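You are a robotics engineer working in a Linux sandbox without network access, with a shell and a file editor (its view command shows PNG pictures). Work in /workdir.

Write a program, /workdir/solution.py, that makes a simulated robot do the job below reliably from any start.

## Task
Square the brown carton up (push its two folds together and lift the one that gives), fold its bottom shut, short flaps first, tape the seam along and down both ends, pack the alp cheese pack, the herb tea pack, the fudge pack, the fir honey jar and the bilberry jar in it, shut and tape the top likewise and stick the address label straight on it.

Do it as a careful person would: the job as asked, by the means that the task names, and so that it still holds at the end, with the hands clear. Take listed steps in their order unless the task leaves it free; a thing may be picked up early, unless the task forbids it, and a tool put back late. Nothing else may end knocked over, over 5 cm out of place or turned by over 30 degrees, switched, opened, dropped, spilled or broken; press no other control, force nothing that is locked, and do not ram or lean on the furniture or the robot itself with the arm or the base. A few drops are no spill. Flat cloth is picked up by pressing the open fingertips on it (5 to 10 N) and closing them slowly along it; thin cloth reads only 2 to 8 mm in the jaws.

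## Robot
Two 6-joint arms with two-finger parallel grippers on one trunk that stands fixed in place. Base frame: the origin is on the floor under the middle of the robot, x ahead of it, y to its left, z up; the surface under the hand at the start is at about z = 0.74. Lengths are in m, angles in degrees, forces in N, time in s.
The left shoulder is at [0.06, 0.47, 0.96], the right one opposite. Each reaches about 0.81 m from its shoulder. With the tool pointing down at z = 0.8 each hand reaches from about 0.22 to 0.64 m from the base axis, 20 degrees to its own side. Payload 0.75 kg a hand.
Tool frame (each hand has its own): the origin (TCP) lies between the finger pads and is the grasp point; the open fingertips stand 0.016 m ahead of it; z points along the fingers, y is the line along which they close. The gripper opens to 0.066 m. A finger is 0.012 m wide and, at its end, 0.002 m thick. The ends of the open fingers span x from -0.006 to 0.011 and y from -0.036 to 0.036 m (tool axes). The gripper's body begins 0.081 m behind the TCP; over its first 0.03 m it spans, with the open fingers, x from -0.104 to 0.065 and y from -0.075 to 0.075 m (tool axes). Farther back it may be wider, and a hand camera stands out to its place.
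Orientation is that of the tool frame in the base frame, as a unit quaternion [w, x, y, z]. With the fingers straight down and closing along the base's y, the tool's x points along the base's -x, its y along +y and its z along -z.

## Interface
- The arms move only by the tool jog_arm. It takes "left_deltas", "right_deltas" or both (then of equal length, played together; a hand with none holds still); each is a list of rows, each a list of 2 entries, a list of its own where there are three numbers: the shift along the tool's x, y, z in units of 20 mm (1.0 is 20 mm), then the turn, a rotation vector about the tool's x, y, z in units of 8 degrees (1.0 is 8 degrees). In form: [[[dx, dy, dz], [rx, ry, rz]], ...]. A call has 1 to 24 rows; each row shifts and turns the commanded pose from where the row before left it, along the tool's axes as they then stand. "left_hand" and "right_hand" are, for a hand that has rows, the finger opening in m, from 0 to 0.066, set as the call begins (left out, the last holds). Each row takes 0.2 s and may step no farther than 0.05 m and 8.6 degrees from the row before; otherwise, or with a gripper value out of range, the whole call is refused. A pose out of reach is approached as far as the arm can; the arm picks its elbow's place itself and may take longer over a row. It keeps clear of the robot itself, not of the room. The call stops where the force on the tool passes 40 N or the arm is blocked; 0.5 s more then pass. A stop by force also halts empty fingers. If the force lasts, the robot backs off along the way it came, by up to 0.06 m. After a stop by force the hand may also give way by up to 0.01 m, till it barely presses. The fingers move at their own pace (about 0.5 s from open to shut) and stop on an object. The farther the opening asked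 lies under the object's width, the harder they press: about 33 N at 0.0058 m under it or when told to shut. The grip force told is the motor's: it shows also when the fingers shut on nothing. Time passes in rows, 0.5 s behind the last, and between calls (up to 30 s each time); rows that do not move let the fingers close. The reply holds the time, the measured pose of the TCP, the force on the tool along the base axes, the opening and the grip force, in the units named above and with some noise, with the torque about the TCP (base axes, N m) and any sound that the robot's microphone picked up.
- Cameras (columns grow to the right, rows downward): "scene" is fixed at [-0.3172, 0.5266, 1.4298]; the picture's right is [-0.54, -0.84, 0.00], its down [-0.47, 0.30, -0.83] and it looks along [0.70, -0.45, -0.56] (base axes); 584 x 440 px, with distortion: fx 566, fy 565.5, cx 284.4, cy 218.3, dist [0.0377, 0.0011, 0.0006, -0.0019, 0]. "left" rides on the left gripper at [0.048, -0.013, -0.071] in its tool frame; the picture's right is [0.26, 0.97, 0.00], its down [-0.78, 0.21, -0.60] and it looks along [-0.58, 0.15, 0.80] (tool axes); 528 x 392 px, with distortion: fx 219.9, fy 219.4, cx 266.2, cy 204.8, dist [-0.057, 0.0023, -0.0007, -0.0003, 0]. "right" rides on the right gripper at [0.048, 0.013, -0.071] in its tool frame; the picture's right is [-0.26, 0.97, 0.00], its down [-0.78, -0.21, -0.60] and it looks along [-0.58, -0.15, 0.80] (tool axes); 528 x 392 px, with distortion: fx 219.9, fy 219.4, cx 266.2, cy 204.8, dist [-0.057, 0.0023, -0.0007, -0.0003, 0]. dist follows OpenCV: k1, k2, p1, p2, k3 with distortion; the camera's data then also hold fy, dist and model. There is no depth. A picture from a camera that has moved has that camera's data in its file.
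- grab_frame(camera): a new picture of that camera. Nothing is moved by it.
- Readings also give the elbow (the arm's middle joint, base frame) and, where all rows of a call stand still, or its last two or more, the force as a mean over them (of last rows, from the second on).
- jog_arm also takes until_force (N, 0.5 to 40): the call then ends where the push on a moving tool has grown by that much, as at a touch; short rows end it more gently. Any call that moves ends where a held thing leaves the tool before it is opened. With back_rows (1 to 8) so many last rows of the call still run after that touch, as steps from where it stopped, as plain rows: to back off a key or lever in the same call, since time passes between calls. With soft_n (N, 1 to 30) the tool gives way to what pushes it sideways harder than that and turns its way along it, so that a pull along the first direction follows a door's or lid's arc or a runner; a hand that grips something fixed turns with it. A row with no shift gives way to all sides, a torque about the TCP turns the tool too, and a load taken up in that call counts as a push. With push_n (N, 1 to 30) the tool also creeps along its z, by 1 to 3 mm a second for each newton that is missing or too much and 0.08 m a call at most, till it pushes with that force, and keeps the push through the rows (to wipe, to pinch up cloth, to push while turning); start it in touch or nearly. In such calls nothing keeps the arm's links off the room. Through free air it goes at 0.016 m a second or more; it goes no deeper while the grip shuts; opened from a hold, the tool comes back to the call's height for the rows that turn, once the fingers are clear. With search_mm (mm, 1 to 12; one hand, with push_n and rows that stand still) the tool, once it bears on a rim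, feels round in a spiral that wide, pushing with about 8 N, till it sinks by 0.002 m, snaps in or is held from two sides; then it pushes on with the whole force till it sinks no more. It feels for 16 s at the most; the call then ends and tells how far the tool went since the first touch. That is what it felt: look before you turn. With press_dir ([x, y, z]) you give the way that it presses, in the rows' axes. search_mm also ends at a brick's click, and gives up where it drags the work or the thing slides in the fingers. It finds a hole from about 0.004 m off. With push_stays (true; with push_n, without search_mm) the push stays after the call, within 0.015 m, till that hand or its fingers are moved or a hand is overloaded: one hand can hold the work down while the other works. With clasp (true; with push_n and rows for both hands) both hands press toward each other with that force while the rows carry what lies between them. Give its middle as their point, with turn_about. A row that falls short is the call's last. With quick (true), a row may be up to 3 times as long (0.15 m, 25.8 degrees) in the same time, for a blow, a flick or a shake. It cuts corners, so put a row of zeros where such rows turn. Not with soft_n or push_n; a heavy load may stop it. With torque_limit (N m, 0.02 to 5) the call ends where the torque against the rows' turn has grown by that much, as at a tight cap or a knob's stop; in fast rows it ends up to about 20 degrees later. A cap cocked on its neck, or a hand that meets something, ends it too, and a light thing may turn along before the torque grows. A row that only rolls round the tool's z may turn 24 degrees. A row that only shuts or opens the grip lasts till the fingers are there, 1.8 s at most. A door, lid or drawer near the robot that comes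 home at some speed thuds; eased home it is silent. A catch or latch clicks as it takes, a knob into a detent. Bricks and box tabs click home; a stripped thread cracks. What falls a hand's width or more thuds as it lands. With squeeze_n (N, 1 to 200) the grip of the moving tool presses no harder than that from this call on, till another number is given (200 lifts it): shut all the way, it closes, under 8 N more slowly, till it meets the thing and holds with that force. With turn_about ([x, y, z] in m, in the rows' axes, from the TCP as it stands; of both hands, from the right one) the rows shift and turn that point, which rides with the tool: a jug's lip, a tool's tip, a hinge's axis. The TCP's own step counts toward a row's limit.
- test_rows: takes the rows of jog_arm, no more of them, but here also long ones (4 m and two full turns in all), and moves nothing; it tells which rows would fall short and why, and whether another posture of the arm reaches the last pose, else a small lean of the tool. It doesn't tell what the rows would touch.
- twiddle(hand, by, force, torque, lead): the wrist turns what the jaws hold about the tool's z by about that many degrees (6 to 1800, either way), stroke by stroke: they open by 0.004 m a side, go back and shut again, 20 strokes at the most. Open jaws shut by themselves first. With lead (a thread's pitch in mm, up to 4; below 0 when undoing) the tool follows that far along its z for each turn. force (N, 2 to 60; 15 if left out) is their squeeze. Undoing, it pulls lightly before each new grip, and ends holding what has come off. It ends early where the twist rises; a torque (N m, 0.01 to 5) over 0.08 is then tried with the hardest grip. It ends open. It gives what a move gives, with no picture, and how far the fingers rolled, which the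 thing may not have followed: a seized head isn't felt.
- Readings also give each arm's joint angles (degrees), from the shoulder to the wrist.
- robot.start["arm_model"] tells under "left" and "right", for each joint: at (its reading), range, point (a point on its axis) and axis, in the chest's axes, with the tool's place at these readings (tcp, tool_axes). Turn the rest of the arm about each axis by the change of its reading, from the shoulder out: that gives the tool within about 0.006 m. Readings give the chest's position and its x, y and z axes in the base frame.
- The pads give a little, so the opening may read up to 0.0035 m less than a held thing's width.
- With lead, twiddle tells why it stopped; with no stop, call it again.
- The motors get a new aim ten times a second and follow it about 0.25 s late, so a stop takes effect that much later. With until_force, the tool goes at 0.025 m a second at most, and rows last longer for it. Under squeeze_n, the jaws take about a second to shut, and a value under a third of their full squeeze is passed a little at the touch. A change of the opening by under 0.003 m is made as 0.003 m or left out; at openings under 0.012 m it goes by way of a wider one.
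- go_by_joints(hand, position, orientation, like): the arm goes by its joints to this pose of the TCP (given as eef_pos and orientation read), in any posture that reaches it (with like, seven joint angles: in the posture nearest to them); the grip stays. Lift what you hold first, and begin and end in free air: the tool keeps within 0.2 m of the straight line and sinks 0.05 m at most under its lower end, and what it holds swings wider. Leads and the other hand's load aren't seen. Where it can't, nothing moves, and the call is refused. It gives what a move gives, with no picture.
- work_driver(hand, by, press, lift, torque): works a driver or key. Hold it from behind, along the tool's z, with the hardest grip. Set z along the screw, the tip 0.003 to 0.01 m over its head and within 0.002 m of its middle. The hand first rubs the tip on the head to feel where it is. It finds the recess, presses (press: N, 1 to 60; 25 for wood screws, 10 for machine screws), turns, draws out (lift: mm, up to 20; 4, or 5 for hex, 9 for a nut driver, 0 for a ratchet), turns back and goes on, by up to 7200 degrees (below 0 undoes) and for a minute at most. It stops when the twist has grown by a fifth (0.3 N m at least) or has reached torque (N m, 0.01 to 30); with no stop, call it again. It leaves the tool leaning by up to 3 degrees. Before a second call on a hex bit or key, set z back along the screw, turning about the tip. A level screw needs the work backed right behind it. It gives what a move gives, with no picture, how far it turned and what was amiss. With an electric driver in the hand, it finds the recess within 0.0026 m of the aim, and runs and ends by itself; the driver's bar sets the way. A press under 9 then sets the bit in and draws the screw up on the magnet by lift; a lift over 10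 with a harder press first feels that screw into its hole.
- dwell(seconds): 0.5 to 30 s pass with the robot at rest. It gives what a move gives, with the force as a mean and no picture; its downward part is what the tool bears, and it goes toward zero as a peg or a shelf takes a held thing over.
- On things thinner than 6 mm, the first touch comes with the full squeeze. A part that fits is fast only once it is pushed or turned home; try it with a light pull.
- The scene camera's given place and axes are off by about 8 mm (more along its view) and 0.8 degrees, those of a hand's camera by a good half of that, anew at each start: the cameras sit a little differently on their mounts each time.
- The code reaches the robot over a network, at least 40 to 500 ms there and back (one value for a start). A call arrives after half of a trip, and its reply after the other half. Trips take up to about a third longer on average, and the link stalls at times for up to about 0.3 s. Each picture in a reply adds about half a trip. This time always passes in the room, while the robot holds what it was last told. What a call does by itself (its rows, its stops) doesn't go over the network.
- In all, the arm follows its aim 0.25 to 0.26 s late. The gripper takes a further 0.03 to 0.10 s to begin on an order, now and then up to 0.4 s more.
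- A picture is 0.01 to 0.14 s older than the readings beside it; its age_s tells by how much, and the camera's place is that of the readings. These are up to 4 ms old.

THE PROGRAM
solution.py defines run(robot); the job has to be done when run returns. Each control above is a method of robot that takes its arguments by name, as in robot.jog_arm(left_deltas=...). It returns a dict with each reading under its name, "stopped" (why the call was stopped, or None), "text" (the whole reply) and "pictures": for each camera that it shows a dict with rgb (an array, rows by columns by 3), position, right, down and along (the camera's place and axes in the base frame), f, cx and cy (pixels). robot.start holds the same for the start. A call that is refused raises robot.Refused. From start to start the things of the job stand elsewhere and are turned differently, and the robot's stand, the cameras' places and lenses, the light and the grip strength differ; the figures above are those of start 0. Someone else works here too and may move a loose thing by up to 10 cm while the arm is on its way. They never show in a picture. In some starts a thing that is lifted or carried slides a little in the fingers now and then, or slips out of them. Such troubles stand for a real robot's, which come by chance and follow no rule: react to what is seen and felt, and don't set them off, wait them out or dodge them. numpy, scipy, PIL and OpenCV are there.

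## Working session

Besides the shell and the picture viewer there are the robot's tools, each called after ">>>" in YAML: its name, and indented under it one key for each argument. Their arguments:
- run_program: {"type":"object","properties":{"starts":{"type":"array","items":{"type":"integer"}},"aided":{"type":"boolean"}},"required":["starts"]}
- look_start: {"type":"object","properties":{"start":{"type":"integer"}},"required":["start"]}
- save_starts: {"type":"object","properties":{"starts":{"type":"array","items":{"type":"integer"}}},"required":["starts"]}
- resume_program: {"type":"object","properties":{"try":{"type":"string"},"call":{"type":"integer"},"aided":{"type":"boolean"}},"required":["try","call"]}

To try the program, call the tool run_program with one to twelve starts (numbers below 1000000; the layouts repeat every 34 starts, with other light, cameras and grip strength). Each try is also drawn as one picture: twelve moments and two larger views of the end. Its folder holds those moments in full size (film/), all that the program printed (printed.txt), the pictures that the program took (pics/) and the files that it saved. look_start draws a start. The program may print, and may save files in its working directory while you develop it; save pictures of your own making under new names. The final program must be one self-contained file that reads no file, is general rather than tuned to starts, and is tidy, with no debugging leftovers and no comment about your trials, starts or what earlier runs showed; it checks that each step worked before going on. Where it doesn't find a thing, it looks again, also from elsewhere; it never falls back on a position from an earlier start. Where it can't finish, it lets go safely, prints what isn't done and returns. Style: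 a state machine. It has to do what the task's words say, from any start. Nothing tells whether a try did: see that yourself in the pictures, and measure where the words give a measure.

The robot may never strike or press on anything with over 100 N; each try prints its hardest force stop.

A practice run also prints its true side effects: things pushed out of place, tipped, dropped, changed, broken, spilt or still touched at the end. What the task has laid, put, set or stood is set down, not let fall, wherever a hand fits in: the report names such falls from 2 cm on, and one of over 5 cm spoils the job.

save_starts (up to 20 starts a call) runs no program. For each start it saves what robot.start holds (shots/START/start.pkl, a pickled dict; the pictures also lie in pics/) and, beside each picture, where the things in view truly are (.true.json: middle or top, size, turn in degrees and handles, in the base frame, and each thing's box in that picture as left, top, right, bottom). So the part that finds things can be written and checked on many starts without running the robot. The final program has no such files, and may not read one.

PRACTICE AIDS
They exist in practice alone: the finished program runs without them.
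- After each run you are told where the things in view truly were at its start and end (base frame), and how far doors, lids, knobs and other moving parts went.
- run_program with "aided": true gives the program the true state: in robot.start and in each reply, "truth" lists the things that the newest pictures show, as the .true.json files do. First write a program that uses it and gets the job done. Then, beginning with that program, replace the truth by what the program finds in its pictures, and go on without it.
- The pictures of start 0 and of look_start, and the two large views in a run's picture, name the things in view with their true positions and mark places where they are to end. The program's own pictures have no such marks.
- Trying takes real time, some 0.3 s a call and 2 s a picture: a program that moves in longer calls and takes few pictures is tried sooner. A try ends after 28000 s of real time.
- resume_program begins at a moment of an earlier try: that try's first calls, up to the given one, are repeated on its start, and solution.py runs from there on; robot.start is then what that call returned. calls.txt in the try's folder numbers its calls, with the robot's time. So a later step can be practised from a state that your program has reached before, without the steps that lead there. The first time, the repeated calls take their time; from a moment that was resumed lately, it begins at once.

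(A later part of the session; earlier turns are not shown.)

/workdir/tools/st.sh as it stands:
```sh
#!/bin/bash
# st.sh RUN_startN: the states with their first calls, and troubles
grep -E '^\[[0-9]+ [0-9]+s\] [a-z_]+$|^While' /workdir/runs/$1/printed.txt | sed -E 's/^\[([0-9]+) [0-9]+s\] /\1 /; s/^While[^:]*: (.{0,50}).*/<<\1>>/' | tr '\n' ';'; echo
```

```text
truly, at the start (base frame, m): brown carton middle [0.368, 0.135, 0.742], turned -90.0 degrees; alp cheese pack middle [0.296, 0.422, 0.761], turned -92.0 degrees; brown carton inside top [0.318, 0.135, 0.828], turned -90.0 degrees; herb tea pack middle [0.541, 0.388, 0.762], turned -117.0 degrees; fudge pack middle [0.36, 0.332, 0.756], turned -168.0 degrees; fir honey jar middle [0.348, 0.546, 0.764], turned -177.0 degrees; bilberry jar middle [0.218, 0.499, 0.764], turned -15.0 degrees; address label middle [0.343, -0.4, 0.815], turned -90.0 degrees; brown carton back wall middle [0.368, -0.035, 0.752], turned to 178.0 degrees (shut 90.0, open 0.0); brown carton back bottom flap middle [0.269, -0.035, 0.752], turned to 0.0 degrees (shut 90.0, open 0.0); brown carton back top flap middle [0.467, -0.035, 0.752], turned to 0.0 degrees (shut 90.0, open 0.0); brown carton front bottom flap middle [0.269, 0.135, 0.742], turned to 0.0 degrees (shut 90.0, open 0.0); brown carton left wall middle [0.368, 0.17, 0.749], turned to 2.0 degrees (shut 90.0, open 0.0); brown carton left bottom flap middle [0.273, 0.17, 0.749], turned to 0.0 degrees (shut 90.0, open 0.0); brown carton front top flap middle [0.467, 0.135, 0.742], turned to 0.0 degrees (shut 90.0, open 0.0); brown carton left top flap middle [0.463, 0.17, 0.749], turned to 0.0 degrees (shut 90.0, open 0.0)
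truly, at the end (base frame, m): brown carton middle [0.385, 0.054, 0.797], turned -24.0 degrees; address label middle [0.337, -0.063, 0.855], turned 65.0 degrees; label feeder middle [0.369, -0.4, 0.777], turned -90.0 degrees; red tape gun middle [0.396, -0.256, 0.769], turned 6.0 degrees; brown carton back wall middle [0.318, -0.107, 0.797], turned to 91.5 degrees (shut 90.0, open 0.0); brown carton back top flap middle [0.336, -0.067, 0.853], turned to 90.2 degrees (shut 90.0, open 0.0); brown carton right top flap middle [0.423, -0.06, 0.849], turned to 89.9 degrees (shut 90.0, open 0.0); brown carton right wall middle [0.463, -0.076, 0.797], turned to 88.5 degrees (shut 90.0, open 0.0); brown carton front top flap middle [0.368, 0.014, 0.853], turned to 90.2 degrees (shut 90.0, open 0.0); brown carton left top flap middle [0.28, 0.007, 0.849], turned to 89.9 degrees (shut 90.0, open 0.0); brown carton back bottom flap middle [0.336, -0.067, 0.742], turned to 90.0 degrees (shut 90.0, open 0.0)
truly, parts that move: brown carton back wall turns from 90 (shut) to 0 (open) degrees: 178 at the start, 45 to 178 on the way, 91.5 at the end; brown carton back bottom flap turns from 90 (shut) to 0 (open) degrees: 0 at the start, -2.5 to 90.3 on the way, 90 at the end; brown carton back top flap turns from 90 (shut) to 0 (open) degrees: 0 at the start, -82.5 to 90.3 on the way, 90.2 at the end; brown carton front bottom flap turns from 90 (shut) to 0 (open) degrees: 0 at the start, 0 to 90.3 on the way, 90 at the end; brown carton left wall turns from 90 (shut) to 0 (open) degrees: 2 at the start, 2 to 135 on the way, 88.5 at the end; brown carton left bottom flap turns from 90 (shut) to 0 (open) degrees: 0 at the start, 0 to 147.9 on the way, 89.7 at the end; brown carton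 front top flap turns from 90 (shut) to 0 (open) degrees: 0 at the start, -82.9 to 90.3 on the way, 90.2 at the end; brown carton left top flap turns from 90 (shut) to 0 (open) degrees: 0 at the start, -82.9 to 127 on the way, 89.9 at the end

start 142: the program ran to its end; ended at 1200 s after 768 calls; force stops 0; side effects: none; picture: runs/098_start142/film.png
truly, at the start (base frame, m): brown carton middle [0.405, 0.048, 0.742], turned -78.0 degrees; alp cheese pack middle [0.362, 0.257, 0.761], turned 44.0 degrees; brown carton inside top [0.357, 0.038, 0.828], turned -78.0 degrees; herb tea pack middle [0.461, 0.297, 0.762], turned 86.0 degrees; fudge pack middle [0.639, 0.366, 0.756], turned 135.0 degrees; fir honey jar middle [0.365, 0.404, 0.764], turned 97.0 degrees; bilberry jar middle [0.534, 0.424, 0.764], turned -3.0 degrees; address label middle [0.413, -0.53, 0.815], turned -83.0 degrees; brown carton front bottom flap middle [0.308, 0.028, 0.742], turned to 0.0 degrees (shut 90.0, open 0.0); brown carton left bottom flap middle [0.305, 0.063, 0.749], turned to 0.0 degrees (shut 90.0, open 0.0); brown carton left wall middle [0.398, 0.082, 0.749], turned to 2.0 degrees (shut 90.0, open 0.0); brown carton back bottom flap middle [0.343, -0.139, 0.752], turned to 0.0 degrees (shut 90.0, open 0.0); brown carton left top flap middle [0.491, 0.101, 0.749], turned to 0.0 degrees (shut 90.0, open 0.0); brown carton back wall middle [0.44, -0.119, 0.752], turned to 178.0 degrees (shut 90.0, open 0.0); brown carton front top flap middle [0.502, 0.068, 0.742], turned to 0.0 degrees (shut 90.0, open 0.0); brown carton back top flap middle [0.536, -0.099, 0.752], turned to 0.0 degrees (shut 90.0, open 0.0)
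truly, at the end (base frame, m): brown carton middle [0.392, 0.071, 0.797], turned -24.0 degrees; address label middle [0.413, -0.53, 0.815], turned -83.0 degrees; label feeder middle [0.439, -0.527, 0.777], turned -83.0 degrees; red tape gun middle [0.473, -0.345, 0.769], turned -8.0 degrees; brown carton back wall middle [0.322, -0.088, 0.797], turned to 90.3 degrees (shut 90.0, open 0.0); brown carton back top flap middle [0.339, -0.048, 0.853], turned to 90.2 degrees (shut 90.0, open 0.0); brown carton right top flap middle [0.429, -0.04, 0.849], turned to 90.0 degrees (shut 90.0, open 0.0); brown carton front top flap middle [0.374, 0.032, 0.853], turned to 90.3 degrees (shut 90.0, open 0.0); brown carton left top flap middle [0.285, 0.024, 0.849], turned to 90.0 degrees (shut 90.0, open 0.0); brown carton right wall middle [0.468, -0.058, 0.797], turned to 89.7 degrees (shut 90.0, open 0.0); brown carton left wall middle [0.246, 0.042, 0.797], turned to 89.7 degrees (shut 90.0, open 0.0)
truly, parts that move: brown carton front bottom flap turns from 90 (shut) to 0 (open) degrees: 0 at the start, -0.6 to 90.3 on the way, 90 at the end; brown carton left bottom flap turns from 90 (shut) to 0 (open) degrees: 0 at the start, 0 to 145.1 on the way, 89.8 at the end; brown carton left wall turns from 90 (shut) to 0 (open) degrees: 2 at the start, 2 to 135 on the way, 89.7 at the end; brown carton back bottom flap turns from 90 (shut) to 0 (open) degrees: 0 at the start, -2.5 to 90.3 on the way, 90 at the end; brown carton left top flap turns from 90 (shut) to 0 (open) degrees: 0 at the start, -82.1 to 127 on the way, 90 at the end; brown carton back wall turns from 90 (shut) to 0 (open) degrees: 178 at the start, 45 to 178 on the way, 90.3 at the end; brown carton front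 top flap turns from 90 (shut) to 0 (open) degrees: 0 at the start, -81.4 to 90.3 on the way, 90.3 at the end; brown carton back top flap turns from 90 (shut) to 0 (open) degrees: 0 at the start, -83.9 to 90.3 on the way, 90.2 at the end

start 144: the program ran to its end; ended at 1423 s after 864 calls; force stops 0; side effects: none; picture: runs/098_start144/film.png
truly, at the start (base frame, m): brown carton middle [0.307, -0.055, 0.742], turned -59.0 degrees; alp cheese pack middle [0.343, 0.34, 0.761], turned 3.0 degrees; brown carton inside top [0.265, -0.081, 0.828], turned -59.0 degrees; herb tea pack middle [0.582, 0.154, 0.762], turned -50.0 degrees; fudge pack middle [0.334, 0.189, 0.756], turned 69.0 degrees; fir honey jar middle [0.227, 0.194, 0.764], turned -135.0 degrees; bilberry jar middle [0.426, 0.223, 0.764], turned -172.0 degrees; address label middle [0.289, -0.568, 0.815], turned -72.0 degrees; brown carton left wall middle [0.289, -0.025, 0.749], turned to 2.0 degrees (shut 90.0, open 0.0); brown carton left bottom flap middle [0.208, -0.074, 0.749], turned to 0.0 degrees (shut 90.0, open 0.0); brown carton front bottom flap middle [0.222, -0.106, 0.742], turned to 0.0 degrees (shut 90.0, open 0.0); brown carton left top flap middle [0.371, 0.024, 0.749], turned to 0.0 degrees (shut 90.0, open 0.0); brown carton front top flap middle [0.392, -0.004, 0.742], turned to 0.0 degrees (shut 90.0, open 0.0); brown carton back wall middle [0.395, -0.201, 0.752], turned to 178.0 degrees (shut 90.0, open 0.0); brown carton back bottom flap middle [0.31, -0.252, 0.752], turned to 0.0 degrees (shut 90.0, open 0.0); brown carton back top flap middle [0.479, -0.15, 0.752], turned to 0.0 degrees (shut 90.0, open 0.0)
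truly, at the end (base frame, m): brown carton middle [0.403, 0.055, 0.797], turned -23.0 degrees; address label middle [0.357, -0.063, 0.855], turned -113.0 degrees; label feeder middle [0.314, -0.56, 0.777], turned -72.0 degrees; red tape gun middle [0.484, -0.377, 0.769], turned -6.0 degrees; brown carton back wall middle [0.338, -0.106, 0.797], turned to 91.5 degrees (shut 90.0, open 0.0); brown carton back top flap middle [0.356, -0.066, 0.853], turned to 90.2 degrees (shut 90.0, open 0.0); brown carton right top flap middle [0.443, -0.058, 0.849], turned to 89.9 degrees (shut 90.0, open 0.0); brown carton front top flap middle [0.386, 0.015, 0.853], turned to 90.2 degrees (shut 90.0, open 0.0); brown carton right wall middle [0.483, -0.074, 0.797], turned to 88.5 degrees (shut 90.0, open 0.0); brown carton left top flap middle [0.299, 0.006, 0.849], turned to 89.9 degrees (shut 90.0, open 0.0); brown carton back bottom flap middle [0.356, -0.066, 0.742], turned to 90.0 degrees (shut 90.0, open 0.0)
truly, parts that move: brown carton left wall turns from 90 (shut) to 0 (open) degrees: 2 at the start, 2 to 135 on the way, 88.5 at the end; brown carton left bottom flap turns from 90 (shut) to 0 (open) degrees: 0 at the start, 0 to 139.4 on the way, 89.7 at the end; brown carton front bottom flap turns from 90 (shut) to 0 (open) degrees: 0 at the start, -1.4 to 90.3 on the way, 90 at the end; brown carton left top flap turns from 90 (shut) to 0 (open) degrees: 0 at the start, -81.9 to 127 on the way, 89.9 at the end; brown carton front top flap turns from 90 (shut) to 0 (open) degrees: 0 at the start, -78.7 to 90.3 on the way, 90.2 at the end; brown carton back wall turns from 90 (shut) to 0 (open) degrees: 178 at the start, 45 to 178 on the way, 91.5 at the end; brown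 carton back bottom flap turns from 90 (shut) to 0 (open) degrees: 0 at the start, -2.5 to 90.3 on the way, 90 at the end; brown carton back top flap turns from 90 (shut) to 0 (open) degrees: 0 at the start, -83.2 to 90.3 on the way, 90.2 at the end
```

```bash
cd /workdir; cp -r src src_ctx22a; bash tools/st.sh 098_start138; tail -60 runs/098_start138/printed.txt | cut -c1-260
```

```text
0 survey;40 gather;40 make_room;77 square;116 true_up;<<the walls have sunk back.>>;124 make_room;131 square;<<the left arm has no way to get there.>>;135 make_room;142 square;<<the left arm has no way to get there.>>;146 make_room;153 square;<<the left arm has no way to get there.>>;157 make_room;164 square;<<the left arm has no way to get there.>>;168 give_up;169 end;
[95 165s] stuck [-14.5 12.1 19.4]
[98 169s] ahead 0.00016138824439944718 -0.0011143133000576868 [0.513 -0.11 0.757]
[102 176s] lag 0.0001 31.1
[108 184s] press 6 [6.4 1.6 8.3]
[109 186s] press 9 [6.8 0.1 10.1]
[110 188s] press 12 [5.4 -0.8 12.9]
[116 215s] true_up
[120 218s] box [0.359 0.13 0.828] az 101 sh 91 [-0 0 -0 -0] sup 0.38 | true [0.409 0.168 0.774] az 100 up -0.20 bW147 lW33 rW33
[120 218s] box [0.36 0.13 0.828] az 100 sh 91 [-0 0 -0 0] sup 0.37 | true [0.409 0.168 0.774] az 100 up -0.20 bW147 lW33 rW33
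[120 218s] flat [0.476 0.177 10.417] 0.24
[120 218s] box [0.471 0.136 0.755] az 101 sh 9 [0 0 0 0] sup 0.32 | true [0.409 0.168 0.774] az 100 up -0.20 bW147 lW33 rW33
[120 218s] box [0.47 0.137 0.756] az 101 sh 10 [0 0 0 0] sup 0.31 | true [0.409 0.168 0.774] az 100 up -0.20 bW147 lW33 rW33
[120 218s] box [0.436 0.168 0.776] az 101 sh 23 [0 -0 0 0] sup 0.51 | true [0.409 0.168 0.774] az 100 up -0.20 bW147 lW33 rW33
[120 218s] box [0.43 0.171 0.779] az 101 sh 25 [0 -0 0 0] sup 0.48 | true [0.409 0.168 0.774] az 100 up -0.20 bW147 lW33 rW33
[120 218s] box [0.399 0.159 0.802] az 101 sh 44 [-0 0 0 -0] sup 0.43 | true [0.409 0.168 0.774] az 100 up -0.20 bW147 lW33 rW33
[120 218s] box [0.4 0.158 0.802] az 101 sh 44 [-1 0 -0 -0] sup 0.46 | true [0.409 0.168 0.774] az 100 up -0.20 bW147 lW33 rW33
[120 218s] box [0.376 0.101 0.823] az 101 sh 70 [0 -0 -0 -0] sup 0.55 | true [0.409 0.168 0.774] az 100 up -0.20 bW147 lW33 rW33
[120 218s] box [0.376 0.101 0.823] az 101 sh 70 [0 -0 -0 -0] sup 0.54 | true [0.409 0.168 0.774] az 100 up -0.20 bW147 lW33 rW33
While trying to make its walls stay square: the walls have sunk back.
[120 218s] TROUBLE [('true_up', 1828)]
[124 228s] make_room
[127 232s] thing tape gun [0.614 -0.307 4.999] ([0.458, -0.269, 0.769], 4.0)
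[131 236s] box [0.338 0.19 0.822] az 100 sh 68 [0 0 0 0] sup 0.28 | true [0.412 0.165 0.778] az 100 up -0.16 bW147 lW33 rW33
[131 236s] box [0.341 0.191 0.822] az 100 sh 67 [0 -0 -0 -0] sup 0.32 | true [0.412 0.165 0.778] az 100 up -0.16 bW147 lW33 rW33
[131 236s] flat [0.459 0.18 -6.672] 0.09
[131 236s] box [0.393 0.212 0.758] az 106 sh 11 [0 0 -0 0] sup 0.30 | true [0.412 0.165 0.778] az 100 up -0.16 bW147 lW33 rW33
[131 236s] box [0.395 0.214 0.759] az 105 sh 12 [0 0 -0 0] sup 0.31 | true [0.412 0.165 0.778] az 100 up -0.16 bW147 lW33 rW33
[131 236s] box [0.421 0.178 0.787] az 101 sh 31 [0 0 0 -0] sup 0.58 | true [0.412 0.165 0.778] az 100 up -0.16 bW147 lW33 rW33
[131 236s] box [0.415 0.177 0.789] az 101 sh 33 [0 0 -0 0] sup 0.92 | true [0.412 0.165 0.778] az 100 up -0.16 bW147 lW33 rW33
solution.py:1701: RuntimeWarning: invalid value encountered in scalar subtract
  return self.squaring_cost(self.right, place, gun.blocks + others) - free
[131 236s] square
While trying to square the carton up: the left arm has no way to get there.
[131 236s] TROUBLE [('square', 1721), ('choose', 1214), ('ranked', 1210)]
[135 263s] make_room
[138 266s] thing tape gun [0.615 -0.308 4.545] ([0.458, -0.269, 0.769], 4.0)
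[142 271s] box [0.416 0.178 0.788] az 101 sh 32 [-0 -0 0 0] sup 0.87 | true [0.418 0.152 0.777] az 100 up 0.02 bW147 lW33 rW33
[142 271s] box [0.417 0.178 0.788] az 101 sh 32 [-0 -0 0 0] sup 0.86 | true [0.418 0.152 0.777] az 100 up 0.02 bW147 lW33 rW33
[142 271s] square
While trying to square the carton up: the left arm has no way to get there.
[142 271s] TROUBLE [('square', 1721), ('choose', 1214), ('ranked', 1210)]
[146 294s] make_room
[149 298s] thing tape gun [0.615 -0.309 4.595] ([0.458, -0.269, 0.769], 4.0)
[153 302s] box [0.416 0.178 0.788] az 101 sh 32 [-0 -0 -0 0] sup 0.87 | true [0.418 0.152 0.777] az 100 up 0.02 bW147 lW33 rW33
[153 302s] box [0.417 0.178 0.788] az 101 sh 32 [-0 -0 -0 0] sup 0.86 | true [0.418 0.152 0.777] az 100 up 0.02 bW147 lW33 rW33
[153 302s] square
While trying to square the carton up: the left arm has no way to get there.
[153 302s] TROUBLE [('square', 1721), ('choose', 1214), ('ranked', 1210)]
[157 327s] make_room
[160 331s] thing tape gun [0.615 -0.307 4.707] ([0.458, -0.269, 0.769], 4.0)
[164 335s] box [0.417 0.178 0.788] az 101 sh 32 [-0 -0 -0 0] sup 0.88 | true [0.418 0.152 0.777] az 100 up 0.02 bW147 lW33 rW33
[164 335s] box [0.417 0.178 0.788] az 101 sh 32 [-0 -0 -0 0] sup 0.88 | true [0.418 0.152 0.777] az 100 up 0.02 bW147 lW33 rW33
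[164 335s] square
While trying to square the carton up: the left arm has no way to get there.
[164 335s] TROUBLE [('square', 1721), ('choose', 1214), ('ranked', 1210)]
[168 361s] give_up
Giving up at the carton's bottom, with 0 of 5 goods packed. Not done: square the carton up, and all that follows it.
[169 365s] end
calls 169 real 554s cpu 111s
                                                                                                                                                                                                                                                                    
```

```bash
cd /workdir; bash tools/st.sh 098_start142; tail -40 runs/098_start142/printed.txt | cut -c1-260; grep -l While runs/098_*/printed.txt; grep While runs/098_*/printed.txt | cut -c1-220
```

```text
0 survey;40 gather;40 make_room;63 square;95 true_up;99 stand_up;121 fold_short_flaps;156 fold_long_flaps;173 place_for_taping;177 fetch_gun;190 tape;264 return_gun;273 check_tape;283 turn_over;307 align;331 splay;360 pick;371 put;392 pick;404 put;420 pick;433 put;450 pick;461 put;481 pick;492 put;509 fold_short_flaps;532 fold_long_flaps;576 place_for_taping;580 fetch_gun;593 tape;670 return_gun;679 check_tape;689 peel_label;<<the address label was not found.>>;709 peel_label;<<the address label was not found.>>;728 peel_label;<<the address label was not found.>>;747 peel_label;<<the address label was not found.>>;766 give_up;768 end;
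[665 1048s] [0.148 -0.054 63 ] true [148 -11 -62] own [135 -19 -52] box [357 -8 797] 156 90 F [-3 4 -4] [0 -2 12]
[667 1052s] [0.176 -0.01 40 ] true [176 -4 -23] own [166 -7 -22] box [357 -8 797] 156 90 F [3 -4 -5] [1 -2 11]
[669 1056s] [0.126 0.08 20 ] snap true [135 -5 78] own [126 -9 74] box [357 -8 797] 156 90 F [2 -5 -3] [1 -1 11]
[670 1058s] return_gun
[679 1080s] thing tape gun [0.611 -0.423 -8.272] ([0.473, -0.345, 0.769], -8.0)
[679 1080s] check_tape
[683 1083s] box [0.357 -0.013 0.798] az 155 sh 91 [89 51 89 56] sup 0.74 | true [0.357 -0.008 0.797] az 156 up 1.00 bT90 bW90 fT90 lT90 lW90 rT90 rW90
[683 1083s] box [0.358 -0.012 0.798] az 155 sh 90 [90 85 90 87] sup 0.83 | true [0.357 -0.008 0.797] az 156 up 1.00 bT90 bW90 fT90 lT90 lW90 rT90 rW90
[689 1090s] far end [57 50 52 54]
[689 1090s] seam [67 67 64 62 63 65 64 62 62 61 62 61 62 62 61 63 64 64 66]
[689 1090s] near end [69 64 64 62]
[689 1090s] peel_label
[693 1097s] thing address label False ([0.413, -0.53, 0.815], -83.0)
[699 1104s] thing address label False ([0.413, -0.53, 0.815], -83.0)
[705 1113s] thing address label False ([0.413, -0.53, 0.815], -83.0)
While trying to peel the label off: the address label was not found.
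[705 1113s] TROUBLE [('peel_label', 2666), ('find_thing', 1399)]
[709 1118s] peel_label
[712 1123s] thing address label False ([0.413, -0.53, 0.815], -83.0)
[718 1129s] thing address label False ([0.413, -0.53, 0.815], -83.0)
[724 1138s] thing address label False ([0.413, -0.53, 0.815], -83.0)
While trying to peel the label off: the address label was not found.
[724 1138s] TROUBLE [('peel_label', 2666), ('find_thing', 1399)]
[728 1143s] peel_label
[731 1147s] thing address label False ([0.413, -0.53, 0.815], -83.0)
[737 1154s] thing address label False ([0.413, -0.53, 0.815], -83.0)
[743 1162s] thing address label False ([0.413, -0.53, 0.815], -83.0)
While trying to peel the label off: the address label was not found.
[743 1162s] TROUBLE [('peel_label', 2666), ('find_thing', 1399)]
[747 1168s] peel_label
[750 1172s] thing address label False ([0.413, -0.53, 0.815], -83.0)
[756 1179s] thing address label False ([0.413, -0.53, 0.815], -83.0)
[762 1187s] thing address label False ([0.413, -0.53, 0.815], -83.0)
While trying to peel the label off: the address label was not found.
[762 1187s] TROUBLE [('peel_label', 2666), ('find_thing', 1399)]
[766 1193s] give_up
Giving up at the carton's top, with 5 of 5 goods packed. Not done: peel the label off, and all that follows it.
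[768 1200s] end
calls 768 real 1878s cpu 99s
                                                                                                                                                                                                                                                                    
runs/098_start135/printed.txt
runs/098_start136/printed.txt
runs/098_start138/printed.txt
runs/098_start139/printed.txt
runs/098_start140/printed.txt
runs/098_start142/printed.txt
runs/098_start144/printed.txt
runs/098_start163/printed.txt
runs/098_start135/printed.txt:While trying to take up the goods: the herb tea pack has been moved.
runs/098_start136/printed.txt:While trying to fold the long flaps: the long flaps don't stay down.
runs/098_start138/printed.txt:While trying to make its walls stay square: the walls have sunk back.
runs/098_start138/printed.txt:While trying to square the carton up: the left arm has no way to get there.
runs/098_start138/printed.txt:While trying to square the carton up: the left arm has no way to get there.
runs/098_start138/printed.txt:While trying to square the carton up: the left arm has no way to get there.
runs/098_start138/printed.txt:While trying to square the carton up: the left arm has no way to get there.
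runs/098_start139/printed.txt:While trying to open its top: the carton has been moved.
runs/098_start140/printed.txt:While trying to take up the goods: the fir honey jar is not in the hand.
runs/098_start140/printed.txt:While trying to tape the seam: the arm stopped: stopped in row 7 (right hand): the arm was blocked; the commanded pose is now the measured one.
runs/098_start140/printed.txt:While trying to tape the seam: the arm stopped: stopped in row 8 (right hand): the arm was blocked; the commanded pose is now the measured one.
runs/098_start140/printed.txt:While trying to tape the seam: the arm stopped: stopped in row 6 (right hand): the arm was blocked; the commanded pose is now the measured one.
runs/098_start142/printed.txt:While trying to peel the label off: the address label was not found.
runs/098_start142/printed.txt:While trying to peel the label off: the address label was not found.
runs/098_start142/printed.txt:While trying to peel the label off: the address label was not found.
runs/098_start142/printed.txt:While trying to peel the label off: the address label was not found.
runs/098_start144/printed.txt:While trying to stand it on end: a pose was out of reach.
runs/098_start144/printed.txt:While trying to take up the goods: the fir honey jar has been moved.
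runs/098_start144/printed.txt:While trying to stick the label on: a pose was out of reach.
runs/098_start163/printed.txt:While trying to take up the goods: the fir honey jar has been moved.
```

```bash
cd /workdir; ls runs/098_start142/pics | tail -30; grep -n "label" runs/098_start142/printed.txt | head -20 | cut -c1-200; grep -n "def find_thing" -A60 src/p4_cell.py
```

```text
762_scene.json
762_scene.png
764_right.json
764_right.png
765_scene.json
765_scene.png
767_right.json
767_right.png
768_scene.json
768_scene.png
774_right.json
774_right.png
775_scene.json
775_scene.png
777_right.json
777_right.png
778_scene.json
778_scene.png
780_right.json
780_right.png
781_scene.json
781_scene.png
783_right.json
783_right.png
784_scene.json
784_scene.png
786_right.json
786_right.png
787_scene.json
787_scene.png
251:[689 1090s] peel_label
252:[693 1097s] thing address label False ([0.413, -0.53, 0.815], -83.0)
253:[699 1104s] thing address label False ([0.413, -0.53, 0.815], -83.0)
254:[705 1113s] thing address label False ([0.413, -0.53, 0.815], -83.0)
255:While trying to peel the label off: the address label was not found.
256:[705 1113s] TROUBLE [('peel_label', 2666), ('find_thing', 1399)]
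257:[709 1118s] peel_label
258:[712 1123s] thing address label False ([0.413, -0.53, 0.815], -83.0)
259:[718 1129s] thing address label False ([0.413, -0.53, 0.815], -83.0)
260:[724 1138s] thing address label False ([0.413, -0.53, 0.815], -83.0)
261:While trying to peel the label off: the address label was not found.
262:[724 1138s] TROUBLE [('peel_label', 2666), ('find_thing', 1399)]
263:[728 1143s] peel_label
264:[731 1147s] thing address label False ([0.413, -0.53, 0.815], -83.0)
265:[737 1154s] thing address label False ([0.413, -0.53, 0.815], -83.0)
266:[743 1162s] thing address label False ([0.413, -0.53, 0.815], -83.0)
267:While trying to peel the label off: the address label was not found.
268:[743 1162s] TROUBLE [('peel_label', 2666), ('find_thing', 1399)]
269:[747 1168s] peel_label
270:[750 1172s] thing address label False ([0.413, -0.53, 0.815], -83.0)
254:    def find_thing(self, thing, arm, distance=0.22):
255-        """Takes a close look at a thing, and wider ones if it doesn't show plainly where it was."""
256-        def shows(views, radius, least):
257-            return thing.find(views, self.cells_round(thing, radius), self.hiders(thing), least)
258-
259-        def shows_closely():
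260-            return shows(self.look_at(thing, arm, distance)[:1], 0.02, 0.95)
261-
262-        if shows_closely():
263-            return
264-        views, last = [], thing.place
265-        for radius, farther, least in (0.14, 1.5, 0.8), (0.3 + 0.1 * self.attempt, 1.7, 0.55):
266-            views += self.look_at(thing, arm, distance * farther, twice=True)
267-            if shows(views, radius, least):
268-                if np.linalg.norm((thing.place - last)[:2]) > 0.02:
269-                    shows_closely()
270-                return
271-        raise Trouble(f"the {thing.name} was not found")
272-
273-    def lies_toppled(self, jar):
274-        """Looks whether a jar lies on its side."""
275-        views = self.look_at(jar, self.left, 0.33, twice=True)
276-        return (jar.find_toppled(views, self.cells_round(jar, 0.14 + 0.04 * self.attempt), self.hiders(jar))
277-                and jar.find_toppled(views + self.look_at(jar, self.left, 0.22)[:1], self.cells_round(jar, 0.03), self.hiders(jar)))
278-
279-    def confirm_carton(self):
280-        self.confirm("carton", self.carton.shape if self.carton else placed(on_table(*self.flat), FLAT), "card")
281-
282-    def confirm_thing(self, thing):
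283-        self.confirm(thing.name, placed(thing.frame, thing.shape), thing.outline, thing)
284-
285-    def approach(self, goals, gaps, backs, check=None, step=0.015):
286-        """Travels to points short of the goals by the given shifts, makes a last check, then goes straight in."""
287-        def short_of(arm):
288-            poses = [shifted(goals[arm], share * backs[arm]) for share in (1, 0.75, 0.5)]
289-            return next((hand for hand in poses if arm.joints(hand)[1] > -2), poses[0])
290-
291-        self.travel({arm: short_of(arm) for arm in goals}, gaps)
292-        if check:
293-            check()
294-        self.body.trim(*goals, tolerance=0.003)
295-        self.body.move({arm: [shifted(goal, short * unit(backs[arm])) for short in (0.012, 0.006, 0.002, 0)]
296-                        for arm, goal in goals.items()}, step=step)
```

```bash
cd /workdir; cat tmp/tl.py; cat tools/off.py; wc -l src/*.py
```

```text
import sys,cv2,numpy as np,glob
run=sys.argv[1]; cols=int(sys.argv[2]); sc=float(sys.argv[3]); ims=[]
for n in sys.argv[4:]:
    f=glob.glob(f'/workdir/runs/{run}/pics/{int(n):03d}_*.png')[0]
    im=cv2.resize(cv2.imread(f),(int(528*sc),int(392*sc)),interpolation=cv2.INTER_AREA); cv2.putText(im,n,(4,16),0,0.55,(0,255,255),2); ims.append(im)
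ims+=[ims[0]*0]*(-len(ims)%cols)
cv2.imwrite('/workdir/tmp/m.png',np.vstack([np.hstack(ims[i:i+cols]) for i in range(0,len(ims),cols)]))
"""offline access to a run's pictures"""
import sys,glob,json,pickle,time,os
exec(''.join(open(f).read() for f in sorted(glob.glob('/workdir/src/p[0-9]_*.py'))))
np.set_printoptions(precision=3,suppress=True,linewidth=220)
def rawpic(f):
    d=json.load(open(f[:-4]+'.json')); d['rgb']=cv2.imread(f)[...,::-1].copy(); return d
class Rig:
    def __init__(s,run):
        s.dir=f'/workdir/runs/{run}'; s.shots=pickle.load(open(s.dir+'/shots.pkl','rb'))
        files=sorted((f for f in glob.glob(s.dir+'/pics/*.png') if not os.path.basename(f).startswith('000_')),key=lambda f:int(os.path.basename(f).split('_')[0]))
        s.files=files[len(files)-len(s.shots):]
        s.arms=[Arm('left'),Arm('right')]; s.cams=[Camera('left',s.arms[0]),Camera('right',s.arms[1]),Camera('scene')]
        s.truth={t['name']:t for e in s.shots for t in e['truth'] or []}
    def view(s,k):
        e=s.shots[k]
        for a,q,l in zip(s.arms,e['read'],e['load']): a.read=q; a.load=l
        v=View([c for c in s.cams if c.name==e['cam']][0],rawpic(s.files[k]),s.arms,e['gap']); v.truth={t['name']:t for t in e['truth'] or []}; v.n=e['n']; return v
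def flat_true(T):
    c=T['brown carton']; a=c['yaw']+90; return np.r_[(vec(*c['centre'])-0.085*heading(a+90))[:2],a]
def draw(v,shapes,colour=None,col=(255,0,255)):
    im=v.rgb[...,::-1].copy()
    if colour: im=(im*(0.35+0.65*v.likeness(colour)[...,None])).astype(np.uint8)
    im[(v.open==0)&(np.indices(v.open.shape).sum(0)%4==0)]=(160,60,0)
    for sh in shapes:
        f,p,w=rim_marks(sh,0.006); loc=placed(np.linalg.inv(v.frame()),sh); P=np.einsum('nk,nkj->nj',p,loc[f]); u=v.pixels(P)
        ok=(P[:,2]>0.02)&(first_hit(loc,v.rays(u))>P[:,2]-0.006)
        for x,y in u[ok]:
            if 0<=x<im.shape[1]-1 and 0<=y<im.shape[0]-1: cv2.circle(im,(int(round(x*8)),int(round(y*8))),7,col,-1,cv2.LINE_AA,3)
    return im
def sheet(ims,cols,scale=0.6,name='/workdir/tmp/m.png'):
    w,h=int(528*scale),int(392*scale); ims=[cv2.resize(i,(w,h),interpolation=cv2.INTER_AREA) for i in ims]; ims+=[ims[0]*0]*(-len(ims)%cols)
    cv2.imwrite(name,np.vstack([np.hstack(ims[i:i+cols]) for i in range(0,len(ims),cols)]))
def survey(st):
    cal=pickle.load(open('/workdir/tmp/cal.pkl','rb'))[st]; r=Rig(f'044_start{st}')
    for a,o in zip(r.arms,cal[0]): a.offsets=o
    for c,(k,t) in zip(r.cams,cal[1]): c.correction,c.table_colour=k,t
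    r.V=[r.view(k) for k in range(len(r.shots))]; r.flat=cal[2]; r.fix=on_table(*cal[2])@np.linalg.inv(on_table(*flat_true(r.truth))); return r
def crop(v,shapes,centre,size=0.2,out=380,colour=None):
    loc=within(v.frame(),centre); u=v.pixels(loc); k=out/(2*size*v.focus[0]/np.linalg.norm(loc)); M=np.array([[k,0,out/2-k*u[0]],[0,k,out/2-k*u[1]]])
    im=v.rgb[...,::-1]
    if colour: im=(im*(0.35+0.65*v.likeness(colour)[...,None])).astype(np.uint8)
    im=cv2.warpAffine(np.ascontiguousarray(im),M,(out,out),flags=cv2.INTER_CUBIC)
    for sh in shapes:
        f,p,w=rim_marks(sh,size/35); L=placed(np.linalg.inv(v.frame()),sh); P=np.einsum('nk,nkj->nj',p,L[f]); q=v.pixels(P)
        ok=(P[:,2]>0.02)&(first_hit(L,v.rays(q))>P[:,2]-0.004)
        for x,y in np.clip(q[ok]*k+M[:,2],-99,9999): cv2.circle(im,(int(x*8),int(y*8)),7,(255,255,0),-1,cv2.LINE_AA,3)
    return im
def tiles(ims,cols,name='/workdir/tmp/m.png'):
    ims=list(ims)+[ims[0]*0]*(-len(ims)%cols); cv2.imwrite(name,np.vstack([np.hstack(ims[i:i+cols]) for i in range(0,len(ims),cols)]))
def nearest(V,p,n):
    def cost(v):
        loc=within(v.frame(),p); return np.linalg.norm(loc)/v.focus[0]*220+9*(v.sample(v.open,v.pixels(loc)[None])[0]<.9 or loc[2]<0)+0.2*np.linalg.norm(loc[:2])/np.linalg.norm(loc)
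    return sorted(V,key=cost)[:n]
import types
def fake(st,cls):
    sys.path.insert(0,'/workdir/tools'); import layouts as LY
    L=pickle.load(open('/workdir/tmp/lay.pkl','rb'))[st]; T={**L['T'],**LY.layout(st)}; c=cls(types.SimpleNamespace(start=pickle.load(open(f'/workdir/shots/{st}/start.pkl','rb'))))
    o,_,_,a=LY.carton(T); c.flat=np.r_[o,a]; c.loose=[]; c.missing=[]
    for g in c.goods+[c.gun,c.label]:
        t=T.get(g.name if g is not c.gun else 'red tape gun')
        if not t: c.missing.append(g.name); continue
        F=on_table(*t['centre'][:2],t['yaw']+90*(g is c.label))
        if g is c.gun: F=F@pose((0.141,-0.051,0))
        g.place=np.r_[F[:2,3],wrap(azimuth(F[:3,0]))]; c.loose.append(g)
    foot=T['leaflet']['centre'][0]-0.115 if 'leaflet' in T else 0.66
    c.edge=foot-0.42; c.fixed=[Block.spanning((0,-0.36,-0.1),(0.2,0.36,0.31),pose((foot-0.01,0,TABLE),spin(Y,22)))]
    if L['leaflet'] is not None: c.edge=L['edge']; c.fixed[0].frame=L['leaflet']
    M=pickle.load(open('/workdir/tmp/lay2.pkl','rb'))[st]
    if L['leaflet'] is None:
        if 'leaflet' not in T:
            foot=max(M['leaflet'][0,3]-0.12,max(g.place[0] for g in c.goods)+0.07,c.flat[0]+0.24); c.fixed=[Block.spanning((0,-0.36,-0.1),(0.2,0.36,0.31),pose((foot-0.01,0,TABLE),spin(Y,22)))]
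        c.edge=M['edge']
    if c.gun.place is None and M['gun'] is not None: c.gun.place=M['gun']; c.loose.append(c.gun)
    if c.gun.place is None: c.gun.place=c.flat+(0.18,-0.34,0); c.gun.place[2]=0; c.loose.append(c.gun)
    c.gun_home=None
    for a in c.arms: a.aim=RESTING.copy()
    return c
class _Load(pickle.Unpickler):
    def persistent_load(s,name): return None if name=='tap' else globals()[name]
def snap(run,n): return _Load(open(f'/workdir/runs/{run}/snap_{n}.pkl','rb')).load()
def say(*a): print(' '.join(' '.join(map(str,a)).split()).replace('[ ','[').replace('. ',' ').replace('.]',']'))
def rig(run):
    r=Rig(run); ex=pickle.load(open(r.dir+'/extra.pkl','rb'))
    for a,o in zip(r.arms,ex['offsets']): a.offsets=o
    for c,(k,t) in zip(r.cams,ex['cams']): c.correction,c.table_colour=k,t
    r.fits=ex['fits']; r.upto=lambda n,k=3:[r.view(i) for i in [i for i,e in enumerate(r.shots) if e['n']<=n][-k:]]; return r
   112 src/dev.py
   123 src/p0_base.py
   382 src/p1_arm.py
   341 src/p2_eye.py
   282 src/p3_things.py
   296 src/p4_cell.py
   495 src/p5_setup.py
   348 src/p6_shut.py
   367 src/p7_pack.py
   144 src/p8_label.py
   106 src/p9_job.py
   241 src/xlib.py
  3237 total
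```

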